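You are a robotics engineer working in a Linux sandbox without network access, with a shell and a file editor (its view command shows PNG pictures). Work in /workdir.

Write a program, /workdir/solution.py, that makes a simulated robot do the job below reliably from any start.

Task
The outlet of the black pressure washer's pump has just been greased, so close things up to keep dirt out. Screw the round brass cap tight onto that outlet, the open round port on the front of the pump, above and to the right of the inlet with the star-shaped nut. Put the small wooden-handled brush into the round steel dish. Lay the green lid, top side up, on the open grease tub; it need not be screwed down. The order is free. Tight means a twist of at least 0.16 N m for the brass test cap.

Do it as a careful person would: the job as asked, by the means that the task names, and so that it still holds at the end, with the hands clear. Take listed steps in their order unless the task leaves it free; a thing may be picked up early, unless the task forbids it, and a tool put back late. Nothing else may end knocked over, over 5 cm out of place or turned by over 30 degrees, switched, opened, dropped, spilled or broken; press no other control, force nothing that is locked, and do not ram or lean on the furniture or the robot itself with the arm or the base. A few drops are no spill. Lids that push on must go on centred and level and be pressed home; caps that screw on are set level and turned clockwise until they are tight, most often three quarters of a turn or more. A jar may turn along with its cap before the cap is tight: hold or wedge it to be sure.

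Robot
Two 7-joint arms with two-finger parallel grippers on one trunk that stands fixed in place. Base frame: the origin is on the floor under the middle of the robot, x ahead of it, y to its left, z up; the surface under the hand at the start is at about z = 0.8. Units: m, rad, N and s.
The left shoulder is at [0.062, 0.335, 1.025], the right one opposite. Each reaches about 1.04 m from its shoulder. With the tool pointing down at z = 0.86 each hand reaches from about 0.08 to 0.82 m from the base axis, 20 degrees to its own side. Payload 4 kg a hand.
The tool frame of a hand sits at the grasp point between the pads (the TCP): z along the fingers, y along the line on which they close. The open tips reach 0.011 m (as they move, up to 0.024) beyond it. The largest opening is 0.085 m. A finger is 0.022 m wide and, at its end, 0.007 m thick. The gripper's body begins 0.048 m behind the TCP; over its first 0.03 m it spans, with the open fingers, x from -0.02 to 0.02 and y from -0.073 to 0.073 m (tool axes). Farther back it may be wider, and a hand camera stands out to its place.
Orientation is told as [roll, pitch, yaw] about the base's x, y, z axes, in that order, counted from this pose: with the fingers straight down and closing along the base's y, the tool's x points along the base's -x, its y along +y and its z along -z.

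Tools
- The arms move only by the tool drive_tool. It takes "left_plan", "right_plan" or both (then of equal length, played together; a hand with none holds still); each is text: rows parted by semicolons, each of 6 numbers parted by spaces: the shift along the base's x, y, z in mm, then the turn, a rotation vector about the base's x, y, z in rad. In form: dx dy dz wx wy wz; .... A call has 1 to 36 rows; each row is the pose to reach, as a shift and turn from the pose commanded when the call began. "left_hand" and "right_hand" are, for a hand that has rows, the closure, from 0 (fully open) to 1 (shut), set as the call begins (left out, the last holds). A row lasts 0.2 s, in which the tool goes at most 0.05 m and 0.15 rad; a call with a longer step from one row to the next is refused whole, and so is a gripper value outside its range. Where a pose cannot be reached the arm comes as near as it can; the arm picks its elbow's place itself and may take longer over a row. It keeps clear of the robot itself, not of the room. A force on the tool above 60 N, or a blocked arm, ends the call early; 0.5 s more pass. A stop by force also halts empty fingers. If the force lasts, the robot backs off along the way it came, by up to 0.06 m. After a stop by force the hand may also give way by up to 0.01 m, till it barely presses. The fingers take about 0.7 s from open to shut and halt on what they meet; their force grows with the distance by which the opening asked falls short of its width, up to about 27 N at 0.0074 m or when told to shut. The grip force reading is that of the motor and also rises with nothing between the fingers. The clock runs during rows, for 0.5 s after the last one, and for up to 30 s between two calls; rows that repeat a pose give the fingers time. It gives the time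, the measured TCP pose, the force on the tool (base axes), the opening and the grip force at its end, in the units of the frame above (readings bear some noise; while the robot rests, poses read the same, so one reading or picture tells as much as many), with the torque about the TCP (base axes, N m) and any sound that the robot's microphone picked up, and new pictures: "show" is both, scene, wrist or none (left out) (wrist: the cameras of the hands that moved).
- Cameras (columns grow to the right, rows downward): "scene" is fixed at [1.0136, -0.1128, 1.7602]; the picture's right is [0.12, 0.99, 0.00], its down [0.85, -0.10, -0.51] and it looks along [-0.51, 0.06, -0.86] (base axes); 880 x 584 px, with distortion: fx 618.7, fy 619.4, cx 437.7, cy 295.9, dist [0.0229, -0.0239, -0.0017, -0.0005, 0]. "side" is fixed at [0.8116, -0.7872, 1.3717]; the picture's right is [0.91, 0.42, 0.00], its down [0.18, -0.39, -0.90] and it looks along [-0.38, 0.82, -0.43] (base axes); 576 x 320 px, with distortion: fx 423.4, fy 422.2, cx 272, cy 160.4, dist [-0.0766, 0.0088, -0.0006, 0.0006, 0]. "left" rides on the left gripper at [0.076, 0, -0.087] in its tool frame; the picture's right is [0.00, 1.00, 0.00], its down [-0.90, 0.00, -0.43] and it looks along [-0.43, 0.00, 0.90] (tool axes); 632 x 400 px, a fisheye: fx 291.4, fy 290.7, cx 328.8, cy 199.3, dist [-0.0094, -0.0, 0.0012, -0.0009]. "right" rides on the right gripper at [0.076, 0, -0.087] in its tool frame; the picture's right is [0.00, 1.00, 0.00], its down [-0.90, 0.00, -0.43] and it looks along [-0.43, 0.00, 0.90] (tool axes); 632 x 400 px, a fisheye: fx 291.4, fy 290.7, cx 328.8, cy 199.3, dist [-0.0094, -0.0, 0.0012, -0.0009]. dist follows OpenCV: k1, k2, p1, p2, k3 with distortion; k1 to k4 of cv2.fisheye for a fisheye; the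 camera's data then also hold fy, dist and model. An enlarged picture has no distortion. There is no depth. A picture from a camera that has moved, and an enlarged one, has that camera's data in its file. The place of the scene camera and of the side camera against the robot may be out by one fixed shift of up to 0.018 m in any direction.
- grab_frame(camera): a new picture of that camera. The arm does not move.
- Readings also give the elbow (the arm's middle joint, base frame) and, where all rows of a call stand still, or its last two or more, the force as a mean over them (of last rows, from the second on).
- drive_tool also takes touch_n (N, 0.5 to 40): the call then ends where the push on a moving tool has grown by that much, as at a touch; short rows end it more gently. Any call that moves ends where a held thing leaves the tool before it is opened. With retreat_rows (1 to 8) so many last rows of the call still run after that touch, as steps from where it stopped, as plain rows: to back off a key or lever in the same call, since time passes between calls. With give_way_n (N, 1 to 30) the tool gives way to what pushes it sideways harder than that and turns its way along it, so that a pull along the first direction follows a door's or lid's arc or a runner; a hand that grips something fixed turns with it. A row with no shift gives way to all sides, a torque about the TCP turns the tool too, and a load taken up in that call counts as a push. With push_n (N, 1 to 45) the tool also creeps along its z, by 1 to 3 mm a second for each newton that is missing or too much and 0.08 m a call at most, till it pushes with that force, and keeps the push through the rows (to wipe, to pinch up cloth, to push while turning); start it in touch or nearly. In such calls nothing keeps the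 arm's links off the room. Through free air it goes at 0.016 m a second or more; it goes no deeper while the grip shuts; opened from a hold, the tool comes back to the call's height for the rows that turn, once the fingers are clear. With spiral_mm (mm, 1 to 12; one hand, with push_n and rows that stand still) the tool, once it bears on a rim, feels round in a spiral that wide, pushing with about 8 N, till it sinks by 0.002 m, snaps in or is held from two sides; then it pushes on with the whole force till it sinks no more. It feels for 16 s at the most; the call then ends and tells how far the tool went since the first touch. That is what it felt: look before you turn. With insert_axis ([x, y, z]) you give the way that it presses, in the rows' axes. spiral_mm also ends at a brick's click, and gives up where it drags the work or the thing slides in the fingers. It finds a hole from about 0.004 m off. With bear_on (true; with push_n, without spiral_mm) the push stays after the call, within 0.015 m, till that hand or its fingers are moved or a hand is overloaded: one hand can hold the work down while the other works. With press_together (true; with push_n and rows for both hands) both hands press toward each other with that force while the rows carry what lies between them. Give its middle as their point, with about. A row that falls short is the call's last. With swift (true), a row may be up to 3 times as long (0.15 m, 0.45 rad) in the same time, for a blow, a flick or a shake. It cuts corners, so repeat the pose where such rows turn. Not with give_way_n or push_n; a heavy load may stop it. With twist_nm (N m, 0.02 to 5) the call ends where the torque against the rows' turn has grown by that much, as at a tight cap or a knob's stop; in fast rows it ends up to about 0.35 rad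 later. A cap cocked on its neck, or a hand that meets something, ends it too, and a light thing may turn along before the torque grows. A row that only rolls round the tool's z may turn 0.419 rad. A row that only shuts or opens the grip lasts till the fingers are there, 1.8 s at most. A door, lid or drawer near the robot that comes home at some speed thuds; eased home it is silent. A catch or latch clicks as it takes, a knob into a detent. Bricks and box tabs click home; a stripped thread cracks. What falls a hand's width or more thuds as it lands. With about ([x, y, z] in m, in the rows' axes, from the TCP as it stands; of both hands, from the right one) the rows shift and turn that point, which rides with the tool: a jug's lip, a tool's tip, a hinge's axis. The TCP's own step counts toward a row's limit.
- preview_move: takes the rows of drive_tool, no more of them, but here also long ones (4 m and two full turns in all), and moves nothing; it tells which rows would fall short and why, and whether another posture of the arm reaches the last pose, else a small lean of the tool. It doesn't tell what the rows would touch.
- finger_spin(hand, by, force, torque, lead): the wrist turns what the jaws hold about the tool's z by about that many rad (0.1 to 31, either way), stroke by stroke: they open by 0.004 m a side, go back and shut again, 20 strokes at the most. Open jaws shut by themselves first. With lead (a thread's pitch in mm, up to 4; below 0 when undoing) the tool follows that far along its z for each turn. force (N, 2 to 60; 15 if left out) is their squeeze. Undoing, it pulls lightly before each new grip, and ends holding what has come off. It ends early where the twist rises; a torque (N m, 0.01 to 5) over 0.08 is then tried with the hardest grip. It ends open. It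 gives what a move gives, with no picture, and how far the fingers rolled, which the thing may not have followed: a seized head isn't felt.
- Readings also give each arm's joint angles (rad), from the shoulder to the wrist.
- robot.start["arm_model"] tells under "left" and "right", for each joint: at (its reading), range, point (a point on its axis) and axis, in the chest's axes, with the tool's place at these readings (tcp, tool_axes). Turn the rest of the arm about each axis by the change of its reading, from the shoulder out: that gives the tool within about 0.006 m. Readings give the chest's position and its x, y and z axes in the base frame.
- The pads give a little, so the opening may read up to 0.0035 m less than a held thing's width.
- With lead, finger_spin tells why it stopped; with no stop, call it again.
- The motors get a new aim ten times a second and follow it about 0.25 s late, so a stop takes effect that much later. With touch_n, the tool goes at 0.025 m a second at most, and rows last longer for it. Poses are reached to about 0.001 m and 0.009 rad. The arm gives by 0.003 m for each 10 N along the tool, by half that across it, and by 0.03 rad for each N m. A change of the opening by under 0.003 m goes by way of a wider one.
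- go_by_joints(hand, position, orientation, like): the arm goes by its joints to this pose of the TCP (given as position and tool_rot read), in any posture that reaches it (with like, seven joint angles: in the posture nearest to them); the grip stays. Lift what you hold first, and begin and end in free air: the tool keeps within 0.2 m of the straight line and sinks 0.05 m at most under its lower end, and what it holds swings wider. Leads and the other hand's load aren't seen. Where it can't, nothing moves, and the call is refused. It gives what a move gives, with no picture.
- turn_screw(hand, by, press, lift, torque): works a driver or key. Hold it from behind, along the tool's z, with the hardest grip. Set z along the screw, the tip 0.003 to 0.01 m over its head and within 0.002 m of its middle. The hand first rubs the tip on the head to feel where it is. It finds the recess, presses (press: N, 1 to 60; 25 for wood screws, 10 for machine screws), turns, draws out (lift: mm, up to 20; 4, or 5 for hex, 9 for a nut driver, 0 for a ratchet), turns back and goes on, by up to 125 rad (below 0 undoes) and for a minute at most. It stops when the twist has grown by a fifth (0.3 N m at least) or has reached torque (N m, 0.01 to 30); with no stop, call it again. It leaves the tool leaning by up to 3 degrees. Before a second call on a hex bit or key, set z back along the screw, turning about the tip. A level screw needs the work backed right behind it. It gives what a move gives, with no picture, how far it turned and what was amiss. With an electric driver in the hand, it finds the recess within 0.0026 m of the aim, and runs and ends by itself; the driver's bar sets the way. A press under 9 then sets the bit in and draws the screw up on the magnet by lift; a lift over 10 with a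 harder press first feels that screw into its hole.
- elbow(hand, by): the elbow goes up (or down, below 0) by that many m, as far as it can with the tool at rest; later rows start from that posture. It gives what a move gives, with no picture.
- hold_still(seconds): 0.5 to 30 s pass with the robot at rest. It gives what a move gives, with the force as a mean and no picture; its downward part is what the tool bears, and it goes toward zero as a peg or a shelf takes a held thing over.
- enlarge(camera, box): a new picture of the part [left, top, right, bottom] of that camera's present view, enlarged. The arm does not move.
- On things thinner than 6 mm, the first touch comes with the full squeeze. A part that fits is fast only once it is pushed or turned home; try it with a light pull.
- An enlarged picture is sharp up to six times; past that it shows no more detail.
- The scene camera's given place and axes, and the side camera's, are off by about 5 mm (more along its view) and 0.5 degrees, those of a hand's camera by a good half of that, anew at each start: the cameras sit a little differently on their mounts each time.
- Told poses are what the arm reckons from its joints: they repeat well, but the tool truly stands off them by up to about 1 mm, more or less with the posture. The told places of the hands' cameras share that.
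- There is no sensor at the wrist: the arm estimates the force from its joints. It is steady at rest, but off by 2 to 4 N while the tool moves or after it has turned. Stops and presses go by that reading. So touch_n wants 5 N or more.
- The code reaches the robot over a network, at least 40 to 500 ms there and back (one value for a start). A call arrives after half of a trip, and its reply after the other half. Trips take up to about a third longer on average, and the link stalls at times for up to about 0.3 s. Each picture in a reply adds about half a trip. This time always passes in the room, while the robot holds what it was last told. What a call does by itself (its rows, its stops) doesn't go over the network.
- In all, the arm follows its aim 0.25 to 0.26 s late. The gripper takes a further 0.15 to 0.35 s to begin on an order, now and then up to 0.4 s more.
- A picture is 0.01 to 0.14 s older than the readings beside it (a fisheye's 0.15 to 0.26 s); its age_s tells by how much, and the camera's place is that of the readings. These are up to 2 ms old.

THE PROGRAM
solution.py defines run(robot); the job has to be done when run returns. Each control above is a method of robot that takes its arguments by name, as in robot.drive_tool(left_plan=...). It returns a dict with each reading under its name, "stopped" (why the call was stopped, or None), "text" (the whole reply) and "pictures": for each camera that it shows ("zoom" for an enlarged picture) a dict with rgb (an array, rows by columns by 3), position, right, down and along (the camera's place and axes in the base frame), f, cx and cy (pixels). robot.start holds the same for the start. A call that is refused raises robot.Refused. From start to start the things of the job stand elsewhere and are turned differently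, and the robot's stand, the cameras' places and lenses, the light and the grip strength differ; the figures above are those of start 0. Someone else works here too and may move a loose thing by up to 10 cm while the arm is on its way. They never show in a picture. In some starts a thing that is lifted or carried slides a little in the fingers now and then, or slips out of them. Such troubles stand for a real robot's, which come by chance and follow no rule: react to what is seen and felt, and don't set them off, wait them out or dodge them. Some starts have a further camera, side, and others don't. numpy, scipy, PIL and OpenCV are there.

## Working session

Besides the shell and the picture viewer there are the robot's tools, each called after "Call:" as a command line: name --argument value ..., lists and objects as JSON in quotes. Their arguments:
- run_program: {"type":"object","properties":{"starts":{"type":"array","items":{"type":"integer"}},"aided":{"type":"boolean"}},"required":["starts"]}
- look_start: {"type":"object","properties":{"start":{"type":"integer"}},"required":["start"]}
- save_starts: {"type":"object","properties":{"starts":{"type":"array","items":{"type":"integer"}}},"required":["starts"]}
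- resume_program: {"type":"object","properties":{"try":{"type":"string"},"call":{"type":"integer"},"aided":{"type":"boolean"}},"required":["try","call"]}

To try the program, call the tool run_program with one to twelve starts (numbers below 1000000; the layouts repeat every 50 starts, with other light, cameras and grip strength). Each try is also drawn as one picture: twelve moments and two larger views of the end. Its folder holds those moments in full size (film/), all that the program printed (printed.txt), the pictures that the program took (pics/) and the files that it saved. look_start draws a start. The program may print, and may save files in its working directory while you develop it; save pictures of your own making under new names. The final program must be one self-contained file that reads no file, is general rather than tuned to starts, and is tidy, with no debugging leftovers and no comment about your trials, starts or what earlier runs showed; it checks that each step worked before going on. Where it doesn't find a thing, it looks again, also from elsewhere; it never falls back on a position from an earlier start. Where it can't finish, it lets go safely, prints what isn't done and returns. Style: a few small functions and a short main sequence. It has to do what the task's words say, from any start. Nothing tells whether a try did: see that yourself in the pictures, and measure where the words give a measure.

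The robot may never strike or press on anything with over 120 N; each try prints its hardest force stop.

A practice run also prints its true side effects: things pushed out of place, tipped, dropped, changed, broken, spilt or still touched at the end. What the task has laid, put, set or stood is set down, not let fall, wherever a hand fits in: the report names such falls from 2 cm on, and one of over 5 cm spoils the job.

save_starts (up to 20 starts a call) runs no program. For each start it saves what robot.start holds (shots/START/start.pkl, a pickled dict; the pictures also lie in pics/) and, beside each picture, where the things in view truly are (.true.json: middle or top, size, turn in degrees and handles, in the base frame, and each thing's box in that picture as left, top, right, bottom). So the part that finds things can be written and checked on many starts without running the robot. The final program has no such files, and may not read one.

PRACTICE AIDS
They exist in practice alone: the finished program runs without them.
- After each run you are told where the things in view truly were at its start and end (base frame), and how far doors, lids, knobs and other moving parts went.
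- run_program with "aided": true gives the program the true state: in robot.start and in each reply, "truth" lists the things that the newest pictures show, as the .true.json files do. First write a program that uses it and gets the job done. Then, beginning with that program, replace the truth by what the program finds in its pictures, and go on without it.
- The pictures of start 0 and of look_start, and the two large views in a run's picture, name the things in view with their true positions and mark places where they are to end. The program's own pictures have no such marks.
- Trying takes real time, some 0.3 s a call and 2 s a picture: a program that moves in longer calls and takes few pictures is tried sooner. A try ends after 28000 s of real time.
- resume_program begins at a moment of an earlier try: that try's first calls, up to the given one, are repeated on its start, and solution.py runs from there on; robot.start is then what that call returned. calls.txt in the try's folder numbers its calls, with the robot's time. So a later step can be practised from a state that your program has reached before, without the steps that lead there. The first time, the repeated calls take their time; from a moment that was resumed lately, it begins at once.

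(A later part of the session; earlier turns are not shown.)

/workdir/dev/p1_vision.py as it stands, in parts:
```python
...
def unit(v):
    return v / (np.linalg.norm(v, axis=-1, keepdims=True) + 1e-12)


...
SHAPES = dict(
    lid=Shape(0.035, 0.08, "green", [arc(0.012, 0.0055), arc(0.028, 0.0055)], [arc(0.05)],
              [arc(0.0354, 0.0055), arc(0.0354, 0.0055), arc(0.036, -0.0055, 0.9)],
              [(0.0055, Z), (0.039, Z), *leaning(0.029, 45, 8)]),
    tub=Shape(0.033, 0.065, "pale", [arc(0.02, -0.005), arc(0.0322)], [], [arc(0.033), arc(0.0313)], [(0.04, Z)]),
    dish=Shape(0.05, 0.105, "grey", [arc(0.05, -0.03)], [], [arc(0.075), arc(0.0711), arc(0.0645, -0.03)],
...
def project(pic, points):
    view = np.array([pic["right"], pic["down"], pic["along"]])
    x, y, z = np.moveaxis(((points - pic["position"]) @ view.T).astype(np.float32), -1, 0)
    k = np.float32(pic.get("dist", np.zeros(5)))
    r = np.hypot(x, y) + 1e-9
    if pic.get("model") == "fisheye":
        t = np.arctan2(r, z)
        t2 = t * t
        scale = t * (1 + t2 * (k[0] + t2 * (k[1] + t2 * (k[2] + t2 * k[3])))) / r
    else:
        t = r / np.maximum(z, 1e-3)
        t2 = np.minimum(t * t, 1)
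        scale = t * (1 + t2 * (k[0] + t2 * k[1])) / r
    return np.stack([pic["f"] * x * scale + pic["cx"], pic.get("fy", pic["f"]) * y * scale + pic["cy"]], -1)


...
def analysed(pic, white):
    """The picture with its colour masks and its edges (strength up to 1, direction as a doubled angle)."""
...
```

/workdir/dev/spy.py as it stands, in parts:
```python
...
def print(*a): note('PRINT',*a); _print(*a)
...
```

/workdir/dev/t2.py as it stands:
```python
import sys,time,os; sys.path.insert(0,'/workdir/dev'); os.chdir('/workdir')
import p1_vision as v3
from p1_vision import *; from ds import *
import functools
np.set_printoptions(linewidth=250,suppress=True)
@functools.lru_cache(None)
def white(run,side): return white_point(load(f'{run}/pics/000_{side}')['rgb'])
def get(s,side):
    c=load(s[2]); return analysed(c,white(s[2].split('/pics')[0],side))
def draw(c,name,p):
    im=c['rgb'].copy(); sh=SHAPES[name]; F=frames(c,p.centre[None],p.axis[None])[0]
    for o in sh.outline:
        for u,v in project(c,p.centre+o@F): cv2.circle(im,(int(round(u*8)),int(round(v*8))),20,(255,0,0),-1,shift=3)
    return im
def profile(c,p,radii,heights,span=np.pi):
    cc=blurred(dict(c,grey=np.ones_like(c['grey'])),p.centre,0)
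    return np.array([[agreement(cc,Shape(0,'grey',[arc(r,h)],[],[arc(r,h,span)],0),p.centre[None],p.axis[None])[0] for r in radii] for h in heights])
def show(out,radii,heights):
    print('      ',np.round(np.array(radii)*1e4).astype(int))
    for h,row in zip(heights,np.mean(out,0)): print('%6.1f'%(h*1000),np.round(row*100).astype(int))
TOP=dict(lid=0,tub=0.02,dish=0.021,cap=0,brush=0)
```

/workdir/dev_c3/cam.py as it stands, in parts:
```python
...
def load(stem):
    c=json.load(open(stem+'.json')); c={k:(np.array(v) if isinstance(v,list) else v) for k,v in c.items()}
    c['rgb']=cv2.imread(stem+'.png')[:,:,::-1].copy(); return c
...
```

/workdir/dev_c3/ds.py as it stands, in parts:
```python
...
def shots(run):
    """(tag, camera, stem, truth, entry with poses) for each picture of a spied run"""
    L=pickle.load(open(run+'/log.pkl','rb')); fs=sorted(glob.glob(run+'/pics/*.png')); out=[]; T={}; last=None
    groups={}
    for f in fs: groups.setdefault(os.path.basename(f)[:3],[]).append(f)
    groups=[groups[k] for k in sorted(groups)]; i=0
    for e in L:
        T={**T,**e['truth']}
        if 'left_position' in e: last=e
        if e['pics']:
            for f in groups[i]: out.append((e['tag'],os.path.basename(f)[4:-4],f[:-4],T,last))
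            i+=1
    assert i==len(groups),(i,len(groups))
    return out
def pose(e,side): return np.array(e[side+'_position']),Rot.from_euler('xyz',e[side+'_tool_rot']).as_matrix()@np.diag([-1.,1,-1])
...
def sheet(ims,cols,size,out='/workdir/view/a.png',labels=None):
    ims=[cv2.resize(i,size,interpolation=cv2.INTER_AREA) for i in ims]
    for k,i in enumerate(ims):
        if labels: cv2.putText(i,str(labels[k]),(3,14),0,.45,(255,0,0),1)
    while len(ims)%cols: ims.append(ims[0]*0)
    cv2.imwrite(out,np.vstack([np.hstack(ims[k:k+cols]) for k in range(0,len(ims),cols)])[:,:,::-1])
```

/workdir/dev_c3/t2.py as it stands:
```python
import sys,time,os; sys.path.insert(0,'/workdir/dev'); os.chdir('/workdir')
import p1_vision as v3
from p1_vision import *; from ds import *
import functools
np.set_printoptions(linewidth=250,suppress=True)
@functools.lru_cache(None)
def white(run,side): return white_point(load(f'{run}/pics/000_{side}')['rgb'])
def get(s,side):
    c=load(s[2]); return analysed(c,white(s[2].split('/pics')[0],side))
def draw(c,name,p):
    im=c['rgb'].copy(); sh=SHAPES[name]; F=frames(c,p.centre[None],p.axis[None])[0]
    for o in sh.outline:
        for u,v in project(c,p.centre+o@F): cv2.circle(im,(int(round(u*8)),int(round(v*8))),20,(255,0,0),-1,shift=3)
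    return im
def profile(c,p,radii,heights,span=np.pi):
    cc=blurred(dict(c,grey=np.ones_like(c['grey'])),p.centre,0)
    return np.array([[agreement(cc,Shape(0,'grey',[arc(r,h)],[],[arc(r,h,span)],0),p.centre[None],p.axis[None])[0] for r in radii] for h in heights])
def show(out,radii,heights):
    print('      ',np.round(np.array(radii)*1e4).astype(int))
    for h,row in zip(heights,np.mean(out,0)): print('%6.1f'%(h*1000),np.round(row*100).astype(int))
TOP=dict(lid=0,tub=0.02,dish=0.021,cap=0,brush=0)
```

```bash
cd /workdir; for s in 3 22; do echo == $s; cut -c1-150 runs/019_start$s/notes.txt | sed 's/stopped in row//; s/the force on the tool changed.*/touch/' | head -75; done
```

```text
== 3
  8 fit find_washer gauge 0.81 [0.8039, 0.0536, 1.0316] tilt 90.0 | err [2.9, 1.6, -0.4] true tilt None
 16 fit calibrate dish 0.78 [0.46, -0.1889, 0.8422] tilt 0.0 | err [1.0, 1.1, 0.2] true tilt 0
 16 fit calibrate dish 0.78 [0.4581, -0.19, 0.8442] tilt 0.0 | err [-0.9, 0.0, 2.2] true tilt 0
 16 fit calibrate dish 0.75 [0.462, -0.191, 0.8429] tilt 0.0 | err [3.0, -1.0, 0.9] true tilt 0
 24 fit calibrate lid 0.92 [0.4422, 0.2932, 0.8039] tilt 0.0 | err [-1.8, 2.2, -1.1] true tilt 0
 24 fit calibrate lid 0.85 [0.441, 0.2891, 0.8039] tilt 0.0 | err [-3.0, -1.9, -1.1] true tilt 0
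 24 fit calibrate lid 0.92 [0.4463, 0.2922, 0.8039] tilt 0.0 | err [2.3, 1.2, -1.1] true tilt 0
 28 fit find lid 0.79 [0.4438, 0.2905, 0.8048] tilt 0.5 | err [-0.2, -0.5, -0.2] true tilt 0
 31 fit pick lid 0.83 [0.4441, 0.2907, 0.8052] tilt 0.5 | err [0.1, -0.3, 0.2] true tilt 0
 36 fit measure_below tub 0.92 [0.5126, 0.0709, 0.8401] tilt 0.0 | err [-0.4, -1.1, 0.1] true tilt 0
 37 fit look_at_load lid 0.81 [0.498, 0.1415, 0.8713] tilt 0.4 | err [0.0, 0.5, -0.7] true tilt 0
 39 stop cover_tub/put/lower/feel:  14 (left hand): touch
 46 fit find lid 0.75 [0.5128, 0.0704, 0.8386] tilt 0.8 | err [-0.2, -0.6, -0.4] true tilt 0
 52 fit find brush 0.75 [0.5841, -0.1558, 0.8059] tilt 92.0 | err [1.1, -0.4, 1.2] true tilt 23
 55 fit pick brush 0.68 [0.5839, -0.1554, 0.808] tilt 92.0 | err [0.9, 0.1, 3.2] true tilt 23
 60 fit measure_below dish 0.70 [0.4594, -0.1896, 0.8422] tilt 0.0 | err [0.4, 0.4, 0.2] true tilt 0
 62 stop stow_brush/put/lower/feel:  22 (right hand): touch
 69 fit find brush 0.74 [0.4606, -0.219, 0.8394] tilt 103.1 | err [0.5, 0.2, 1.7] true tilt 27
 69 fit stow_brush dish 0.63 [0.4598, -0.1907, 0.8424] tilt 0.0 | err [0.8, -0.7, 0.4] true tilt 0
 72 fit <genexpr> cap 0.02 [0.8047, -0.0031, 0.9889] tilt 90.0 | err [334.7, 16.9, 179.9] true tilt 0
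 72 fit <genexpr> outlet 0.65 [0.7473, -0.0022, 0.9639] tilt 90.0 | err [-2.7, -0.7, -1.1] true tilt None
 78 fit find cap 0.54 [0.4707, -0.0207, 0.8106] tilt 0.2 | err [0.7, -0.7, 1.6] true tilt 0
 81 fit pick cap 0.48 [0.4707, -0.0201, 0.8116] tilt 0.2 | err [0.7, -0.1, 2.6] true tilt 0
 87 fit look_at_load cap 0.37 [0.728, -0.0021, 0.9738] tilt 78.3 | err [8.0, -0.1, 10.8] true tilt 90
 94 fit look_at_load cap 0.28 [0.7247, -0.0025, 0.9691] tilt 88.3 | err [5.7, -0.5, 6.1] true tilt 110
 99 PRINT cap_outlet: the right hand did not get to [0.707 0.004 0.968]: out of reach
106 stop recover/set_down/put/lower/feel:  31 (right hand): touch
115 fit <genexpr> cap 0.02 [0.8327, -0.0035, 1.0066] tilt 90.0 | err [431.7, -131.5, 197.6] true tilt 0
115 fit <genexpr> outlet 0.62 [0.7475, -0.0017, 0.9645] tilt 90.0 | err [-2.5, -0.2, -0.5] true tilt None
121 fit find cap 0.56 [0.402, 0.1283, 0.8115] tilt 1.6 | err [1.0, 0.3, 2.5] true tilt 0
124 fit pick cap 0.46 [0.4013, 0.1289, 0.8122] tilt 1.6 | err [0.3, 0.9, 3.2] true tilt 0
130 fit look_at_load cap 0.39 [0.7299, -0.0019, 0.9743] tilt 84.2 | err [7.9, 0.1, 9.3] true tilt 90
137 fit look_at_load cap 0.37 [0.7234, -0.0022, 0.9702] tilt 86.4 | err [3.4, -0.2, 5.2] true tilt 118
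144 fit look_at_load cap 0.39 [0.7234, -0.0006, 0.9709] tilt 85.0 | err [3.4, 0.4, 5.9] true tilt 120
150 PRINT cap_outlet: the cap did not take the thread
157 stop recover/set_down/put/lower/feel:  29 (right hand): touch
166 fit <genexpr> cap 0.02 [0.8327, -0.0047, 1.0065] tilt 90.0 | err [432.7, -11.7, 197.5] true tilt 0
166 fit <genexpr> outlet 0.63 [0.748, -0.0021, 0.9646] tilt 90.0 | err [-2.0, -0.6, -0.4] true tilt None
172 fit find cap 0.51 [0.4007, 0.0068, 0.811] tilt 2.6 | err [0.7, -0.2, 2.0] true tilt 0
175 fit pick cap 0.59 [0.4, 0.0071, 0.8111] tilt 2.6 | err [0.0, 0.1, 2.1] true tilt 0
181 fit look_at_load cap 0.41 [0.728, -0.0027, 0.9721] tilt 79.7 | err [7.0, 0.3, 9.1] true tilt 90
183 stop cap_outlet/start_thread:  3 (right hand): it sank and bears again, or is held from two sides; the commanded pose is now t
185 stop cap_outlet/start_thread/feel:  8 (right hand): touch
190 fit <genexpr> cap 0.34 [0.7624, -0.0016, 0.9746] tilt 90.0 | err [11.4, 0.4, 9.6] true tilt 90
190 fit <genexpr> outlet 0.15 [0.7819, -0.0002, 0.9574] tilt 90.0 | err [31.9, 1.3, -7.6] true tilt None
194 stop cap_outlet/tighten: the twist at the wrist rose to the torque asked for
197 fit <genexpr> cap 0.32 [0.7673, -0.0017, 0.9752] tilt 90.0 | err [14.3, 0.3, 10.2] true tilt 90
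197 fit <genexpr> outlet 0.15 [0.7661, 0.0006, 0.9508] tilt 90.0 | err [16.1, 2.1, -14.2] true tilt None
205 fit find lid 0.74 [0.5128, 0.0704, 0.8388] tilt 1.1 | err [-0.2, -0.6, -0.2] true tilt 0
211 fit find brush 0.76 [0.4605, -0.219, 0.8395] tilt 103.0 | err [0.4, 0.2, 1.8] true tilt 27
211 fit stow_brush dish 0.65 [0.4598, -0.1906, 0.8425] tilt 0.0 | err [0.8, -0.6, 0.5] true tilt 0
214 fit <genexpr> cap 0.33 [0.767, -0.0025, 0.9747] tilt 90.0 | err [14.0, -0.5, 9.7] true tilt 90
214 fit <genexpr> outlet 0.28 [0.764, 0.0088, 1.0172] tilt 90.0 | err [14.0, 10.3, 52.2] true tilt None
218 PRINT All done.
== 22
  8 fit find_washer gauge 0.90 [0.7556, -0.0513, 1.0319] tilt 90.0 | err [4.6, -3.3, -0.1] true tilt None
 16 fit calibrate dish 0.78 [0.3841, -0.5099, 0.8385] tilt 0.0 | err [-0.9, -1.9, -3.5] true tilt 0
 16 fit calibrate dish 0.78 [0.3828, -0.508, 0.8387] tilt 0.0 | err [-2.2, 0.0, -3.3] true tilt 0
 16 fit calibrate dish 0.83 [0.3858, -0.5101, 0.8373] tilt 0.0 | err [0.8, -2.1, -4.7] true tilt 0
 24 fit calibrate lid 0.89 [0.4101, 0.1104, 0.804] tilt 0.0 | err [-4.9, 1.4, -1.0] true tilt 0
 24 fit calibrate lid 0.81 [0.412, 0.1037, 0.8038] tilt 0.0 | err [-3.0, -5.3, -1.2] true tilt 0
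 24 fit calibrate lid 0.88 [0.4153, 0.1127, 0.8041] tilt 0.0 | err [0.3, 3.7, -0.9] true tilt 0
 28 fit find lid 0.76 [0.4143, 0.1078, 0.8053] tilt 0.4 | err [-0.7, -1.2, 0.3] true tilt 0
 31 fit pick lid 0.77 [0.4148, 0.108, 0.806] tilt 0.4 | err [-0.2, -1.0, 1.0] true tilt 0
 36 fit measure_below tub 0.88 [0.5056, -0.0054, 0.8409] tilt 0.0 | err [-0.4, -1.4, 0.9] true tilt 0
 37 fit look_at_load lid 0.77 [0.529, 0.0618, 0.8714] tilt 0.4 | err [-0.0, -0.2, -0.6] true tilt 0
 39 stop cover_tub/put/lower/feel:  14 (left hand): touch
 46 fit find lid 0.73 [0.5053, -0.0051, 0.8388] tilt 0.6 | err [-0.7, -1.1, -0.2] true tilt 0
 52 fit find brush 0.80 [0.5329, -0.2565, 0.8078] tilt 89.7 | err [-0.1, -1.0, 3.9] true tilt 23
 55 fit pick brush 0.76 [0.5329, -0.2566, 0.805] tilt 89.7 | err [-0.1, -1.1, 1.1] true tilt 23
 57 PRINT stow_brush: the fingers missed the brush
 64 fit find brush 0.81 [0.5358, -0.2568, 0.8068] tilt 91.0 | err [-0.2, -0.3, 2.5] true tilt 34
 67 fit pick brush 0.77 [0.536, -0.2578, 0.8091] tilt 91.0 | err [0.0, -1.3, 4.8] true tilt 34
 75 stop stow_brush/fetch/set_down/put/lower/feel:  29 (right hand): touch
 82 fit find brush 0.80 [0.3556, 0.035, 0.8067] tilt 91.6 | err [0.6, -1.3, 2.1] true tilt 23
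 85 fit pick brush 0.74 [0.355, 0.0349, 0.8064] tilt 91.6 | err [0.0, -1.4, 1.8] true tilt 23
 87 PRINT stow_brush: the fingers missed the brush
 94 fit find brush 0.80 [0.3579, 0.0352, 0.8066] tilt 92.1 | err [1.0, -1.1, 1.8] true tilt 67
 97 fit pick brush 0.73 [0.3575, 0.035, 0.8069] tilt 92.1 | err [0.6, -1.3, 2.1] true tilt 67
 99 PRINT stow_brush: the fingers missed the brush
100 stop recover:  3 (right hand): the held thing left the tool; the commanded pose is now the measured one
106 fit find brush 0.81 [0.359, 0.0354, 0.8062] tilt 92.7 | err [0.2, -0.9, 1.2] true tilt 67
109 fit pick brush 0.74 [0.3587, 0.0353, 0.8072] tilt 92.7 | err [-0.0, -1.1, 2.2] true tilt 67
114 fit measure_below dish 0.76 [0.3844, -0.5073, 0.8414] tilt 0.0 | err [-0.6, 0.7, -0.6] true tilt 0
116 stop stow_brush/put/lower/feel:  22 (right hand): touch
123 fit find brush 0.73 [0.385, -0.537, 0.8386] tilt 100.9 | err [-0.9, 0.4, 1.7] true tilt 66
123 fit stow_brush dish 0.65 [0.3845, -0.508, 0.8429] tilt 0.0 | err [-0.5, -0.0, 0.9] true tilt 0
126 fit <genexpr> cap 0.02 [0.7237, -0.1059, 0.9691] tilt 90.0 | err [303.7, 14.1, 160.1] true tilt 0
126 fit <genexpr> outlet 0.75 [0.697, -0.1034, 0.9642] tilt 90.0 | err [-3.0, -1.9, -0.8] true tilt None
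132 fit find cap 0.61 [0.42, -0.1214, 0.8119] tilt 0.6 | err [0.0, -1.4, 2.9] true tilt 0
135 fit pick cap 0.66 [0.4201, -0.1214, 0.8116] tilt 0.6 | err [0.1, -1.4, 2.6] true tilt 0
141 fit look_at_load cap 0.40 [0.6801, -0.1037, 0.9748] tilt 80.0 | err [9.1, -1.7, 11.8] true tilt 90
143 stop cap_outlet/start_thread:  3 (right hand): it sank and bears again, or is held from two sides; the commanded pose is now t
148 fit look_at_load cap 0.42 [0.6754, -0.1031, 0.9691] tilt 78.2 | err [6.4, -2.1, 5.1] true tilt 140
155 fit look_at_load cap 0.32 [0.6703, -0.1041, 0.9679] tilt 92.7 | err [1.3, -1.1, 3.9] true tilt 148
161 PRINT cap_outlet: the cap did not take the thread
168 stop recover/set_down/put/lower/feel:  28 (right hand): touch
169 stop recover/set_down/put/lower/feel:  4 (right hand): touch
178 fit <genexpr> cap 0.03 [0.7588, -0.1037, 0.9912] tilt 90.0 | err [350.8, -263.7, 176.2] true tilt 90
178 fit <genexpr> outlet 0.73 [0.6975, -0.1034, 0.9645] tilt 90.0 | err [-2.5, -1.9, -0.5] true tilt None
184 fit find cap 0.32 [0.4093, 0.157, 0.8148] tilt 15.5 | err [1.3, -3.0, -0.2] true tilt 90
187 fit pick cap 0.18 [0.4119, 0.1576, 0.8123] tilt 15.5 | err [3.9, -2.4, -2.7] true tilt 90
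187 PRINT cap_outlet: the cap has been moved
193 fit <genexpr> cap 0.02 [0.7249, -0.106, 0.9694] tilt 90.0 | err [316.9, -266.0, 154.4] true tilt 90
193 fit <genexpr> outlet 0.73 [0.6974, -0.1035, 0.9645] tilt 90.0 | err [-2.6, -2.0, -0.5] true tilt None
199 fit find cap 0.31 [0.4092, 0.1563, 0.8148] tilt 13.3 | err [1.2, -3.7, -0.2] true tilt 90
202 fit pick cap 0.17 [0.4158, 0.1572, 0.8083] tilt 13.3 | err [7.8, -2.8, -6.7] true tilt 90
202 PRINT cap_outlet: the cap has been moved
208 fit <genexpr> cap 0.03 [0.7587, -0.1035, 0.9913] tilt 90.0 | err [350.7, -263.5, 176.3] true tilt 90
208 fit <genexpr> outlet 0.73 [0.6973, -0.1034, 0.9643] tilt 90.0 | err [-2.7, -1.9, -0.7] true tilt None
214 fit find cap 0.31 [0.4096, 0.1562, 0.8142] tilt 11.3 | err [1.6, -3.8, -0.8] true tilt 90
217 fit pick cap 0.22 [0.4166, 0.1555, 0.8051] tilt 11.3 | err [8.6, -4.5, -9.9] true tilt 90
217 PRINT cap_outlet: the cap has been moved
223 fit <genexpr> cap 0.02 [0.7731, -0.1056, 1.0029] tilt 90.0 | err [365.1, -265.6, 187.9] true tilt 90
223 fit <genexpr> outlet 0.72 [0.697, -0.1036, 0.9641] tilt 90.0 | err [-3.0, -2.1, -0.9] true tilt None
229 fit find cap 0.31 [0.4097, 0.1566, 0.8159] tilt 13.9 | err [1.7, -3.4, 0.9] true tilt 90
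232 fit pick cap 0.21 [0.4169, 0.1615, 0.8103] tilt 13.9 | err [8.9, 1.5, -4.7] true tilt 90
232 PRINT cap_outlet: the cap has been moved
238 fit <genexpr> cap 0.03 [0.751, -0.1034, 0.9901] tilt 90.0 | err [343.0, -263.4, 175.1] true tilt 90
238 fit <genexpr> outlet 0.70 [0.6973, -0.1035, 0.9644] tilt 90.0 | err [-2.7, -2.0, -0.6] true tilt None
244 fit find cap 0.36 [0.4078, 0.1577, 0.8169] tilt 89.0 | err [-0.2, -2.3, 1.9] true tilt 90
247 fit pick cap 0.41 [0.4068, 0.159, 0.8177] tilt 89.0 | err [-1.2, -1.0, 2.7] true tilt 90
255 stop cap_outlet/fetch/set_down/put/lower/feel:  31 (right hand): touch
261 fit <genexpr> cap 0.03 [0.7584, -0.1038, 0.9911] tilt 90.0 | err [322.4, -255.8, 182.1] true tilt 0
261 fit <genexpr> outlet 0.74 [0.6976, -0.1036, 0.9645] tilt 90.0 | err [-2.4, -2.1, -0.5] true tilt None
267 fit find cap 0.45 [0.4366, 0.1517, 0.8137] tilt 18.8 | err [0.6, -0.3, 4.7] true tilt 0
270 fit pick cap 0.26 [0.4365, 0.1495, 0.8115] tilt 18.8 | err [0.5, -2.5, 2.5] true tilt 0
278 stop cap_outlet/fetch/set_down/put/lower/feel:  28 (right hand): touch
279 stop cap_outlet/fetch/set_down/put/lower/feel:  4 (right hand): touch
285 fit <genexpr> cap 0.02 [0.7572, -0.1038, 0.99] tilt 90.0 | err [314.2, -258.8, 181.0] true tilt 0
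```

```bash
cd /workdir && cat > dev/rp.py <<'E'
"""replay of logged fits"""
import sys; sys.path.insert(0,'/workdir/dev')
from t2 import *
@functools.lru_cache(None)
def stems(run):
    L=pickle.load(open(run+'/log.pkl','rb')); groups={}
    for f in sorted(glob.glob(run+'/pics/*.png')): groups.setdefault(os.path.basename(f).split('_')[0],[]).append(f)
    groups=[groups[k] for k in sorted(groups,key=int)]; out={}; i=0
    for e in L:
        if e['pics']:
            if i>=len(groups): break
            for f in groups[i]: out[e['n'],os.path.basename(f).split('_')[1][:-4]]=(f,e['kw'].get('camera'))
            i+=1
    return out
def cases(pattern,name=None,who=None):
    out=[]
    for run in sorted(glob.glob(pattern)):
        if os.path.exists(run+'/fits.pkl'):
            for c in pickle.load(open(run+'/fits.pkl','rb')):
                if (name is None or c['name']==name) and (who is None or c['who'] in who) and all(p['id'] in stems(run) for p in c['pics']): out.append(dict(c,run=run,label=run[5:].replace('start','')+':%d'%c['n']))
    return out
def pics_of(c):
    out=[]
    for p in c['pics']:
        f,cam=stems(c['run'])[p['id']]
        out.append(analysed(dict(p,rgb=cv2.imread(f)[:,:,::-1].copy()),white(c['run'],cam or p['id'][1])))
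    return out
def overlay(pic,name,pose,im=None):
    im=(pic['rgb'] if im is None else im).copy(); sh=SHAPES[name]; c,a=np.array(pose[0]),np.array(pose[1]); sight=pic['position']-c; o=sh.outline
    if sh.underside and sight@a<0: o=sh.underside; a=-a
    s=unit(np.cross(a,sight)); F=np.array([np.cross(s,a),s,a])
    for cv in o:
        for u,v in project(pic,c+cv@F): cv2.circle(im,(int(u*8),int(v*8)),20,(255,0,0),-1,shift=3)
    return im
def err(c,p):
    x=c['P']+c['R']@(p[0]+(0.0207*p[1] if c['name']=='brush' else 0)); ax=c['R']@p[1]
    return ((x-c['truth'])*1000).round(1),round(float(np.degrees(np.arccos(np.clip(ax[2],-1,1)))),1)
E
python - <<'E'
import sys; sys.path.insert(0,'/workdir/dev')
from rp import *
C=cases('runs/019*','cap'); print(len(C))
want=['019_3:87','019_3:94','019_3:190','019_22:141','019_22:184','019_22:267']
sel=[c for c in C if c['label'] in want]+[c for c in C if c['run'].endswith('33') and c['who']=='look_at_load'][:1]+[c for c in C if c['run'].endswith('t7') and c['who']=='find'][5:6]
ims=[];lab=[]
for c in sel:
    for p in pics_of(c)[:2]:
        ims.append(overlay(p,'cap',c['pose'])); lab.append(c['label']+' %.2f'%c['pose'][2])
        m=p['rgb'].copy(); m[p['brass']>0]=(m[p['brass']>0]*.5+[0,0,127]).astype(np.uint8); ims.append(m); lab.append('')
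sheet(ims,6,(266,266),labels=lab)
E
```

```text
212
```

View /workdir/view/a.png

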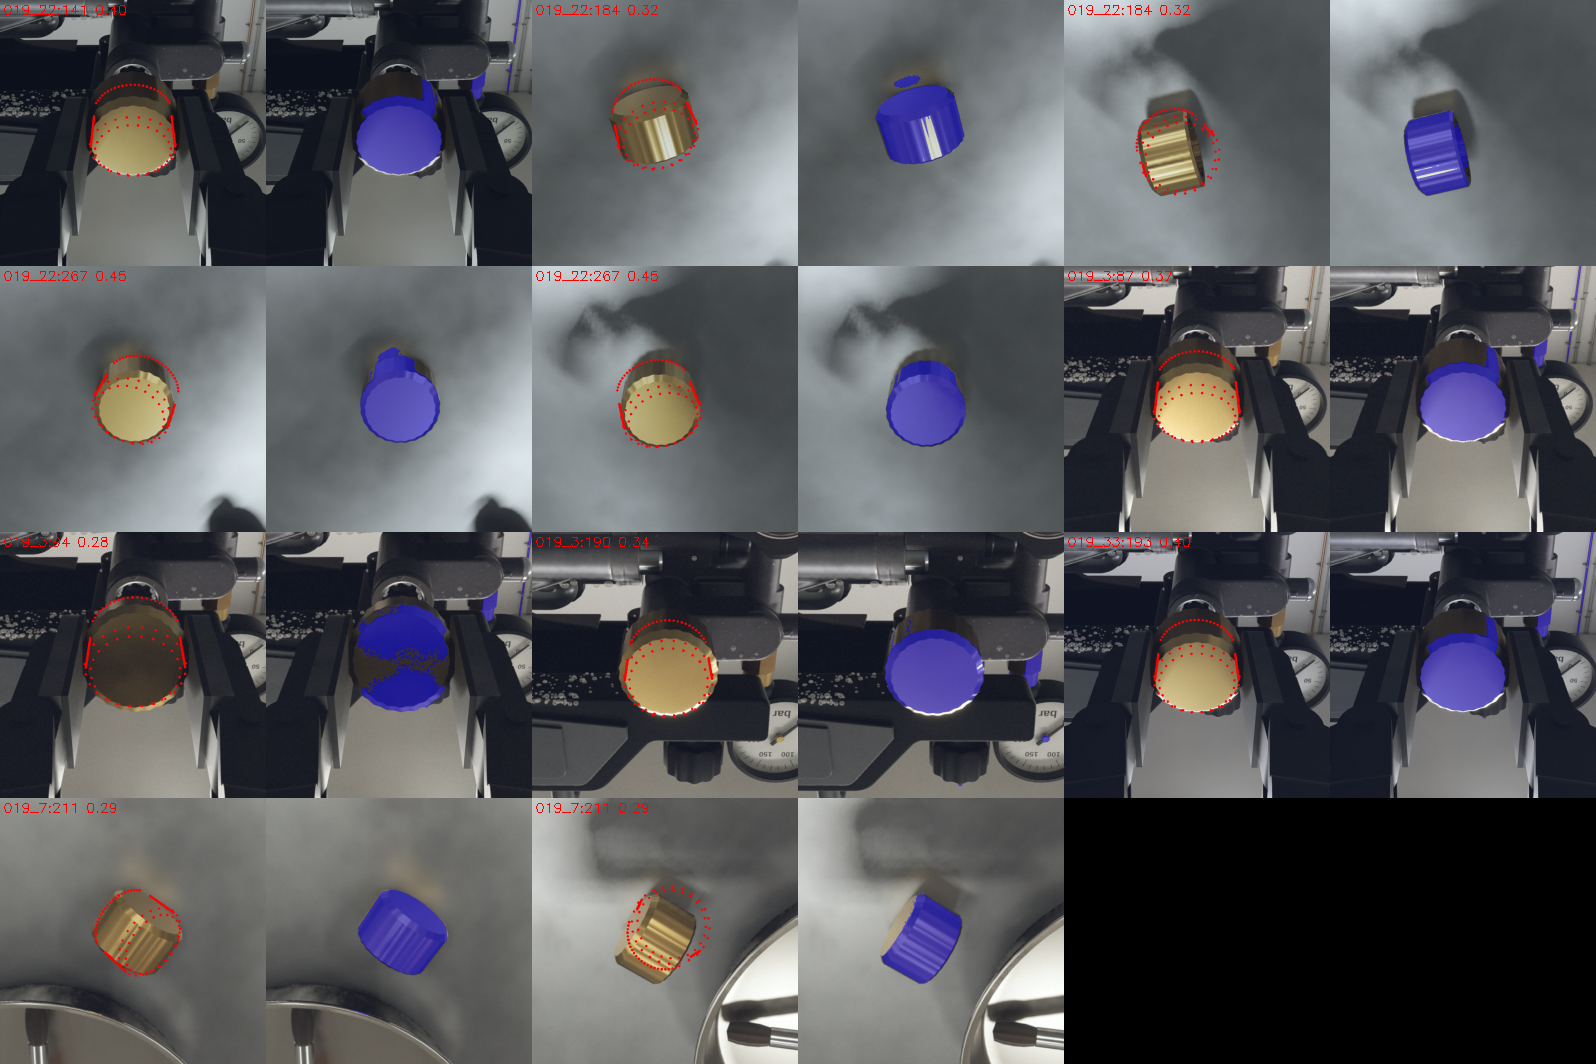

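```bash
cd /workdir && python - <<'E'
import sys; sys.path.insert(0,'/workdir/dev')
from rp import *
C=cases('runs/019*','cap')
want=['019_3:87','019_3:94','019_3:190','019_22:141','019_22:184','019_22:267','019_7:211']
ims=[];lab=[]
for c in [c for c in C if c['label'] in want]:
    p=pics_of(c)[-1]; w=white(c['run'],'right')
    rgb=cv2.GaussianBlur((p['rgb']/w).astype(np.float32),(0,0),2); r,g,b=np.moveaxis(rgb,-1,0)
    warm=(r-b)/(r+b+4)
    ims+= [np.uint8(255*(p['rgb']/255)**.5),cv2.applyColorMap(np.uint8(np.clip((warm+.1)/.5,0,1)*255),cv2.COLORMAP_TURBO)[:,:,::-1].copy()]; lab+=[c['label'],str(w.round(2))]
bar=cv2.applyColorMap(np.tile(np.arange(256,dtype=np.uint8),(256,1)),cv2.COLORMAP_TURBO)[:,:,::-1].copy()
sheet(ims+[bar],6,(266,266),labels=lab+['-.1 .. .4'])
E
python - <<'E'
import sys; sys.path.insert(0,'/workdir/dev')
from t2 import *
from collections import Counter
for pat in ['runs/011*','runs/012*','runs/013*','runs/014*','runs/015*']:
    print(pat,Counter((s[0],s[1]) for r in glob.glob(pat) if os.path.exists(r+'/log.pkl') for s in shots(r) if s[1]=='zoom' and ('cap' in s[0] or 'outlet' in s[0])))
E
```

```text
runs/011* Counter({('outlet', 'zoom'): 3, ('cap-hover', 'zoom'): 2, ('cap-down', 'zoom'): 1, ('cap-shut', 'zoom'): 1, ('cap-lift', 'zoom'): 1, ('cap-mid', 'zoom'): 1, ('outlet-cap', 'zoom'): 1, ('cap-near', 'zoom'): 1, ('cap-close', 'zoom'): 1, ('cap-set', 'zoom'): 1, ('cap-done', 'zoom'): 1})
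runs/012* Counter({('outlet', 'zoom'): 24, ('cap-hover', 'zoom'): 16, ('cap-down', 'zoom'): 8, ('cap-lift', 'zoom'): 8, ('cap-mid', 'zoom'): 8, ('outlet-cap', 'zoom'): 8, ('cap-near', 'zoom'): 8, ('cap-close', 'zoom'): 8, ('cap-set', 'zoom'): 8, ('cap-done', 'zoom'): 8})
runs/013* Counter({('cap-fallen', 'zoom'): 14})
runs/014* Counter()
runs/015* Counter({('cal-cap', 'zoom'): 16, ('cal-outlet', 'zoom'): 16})
```

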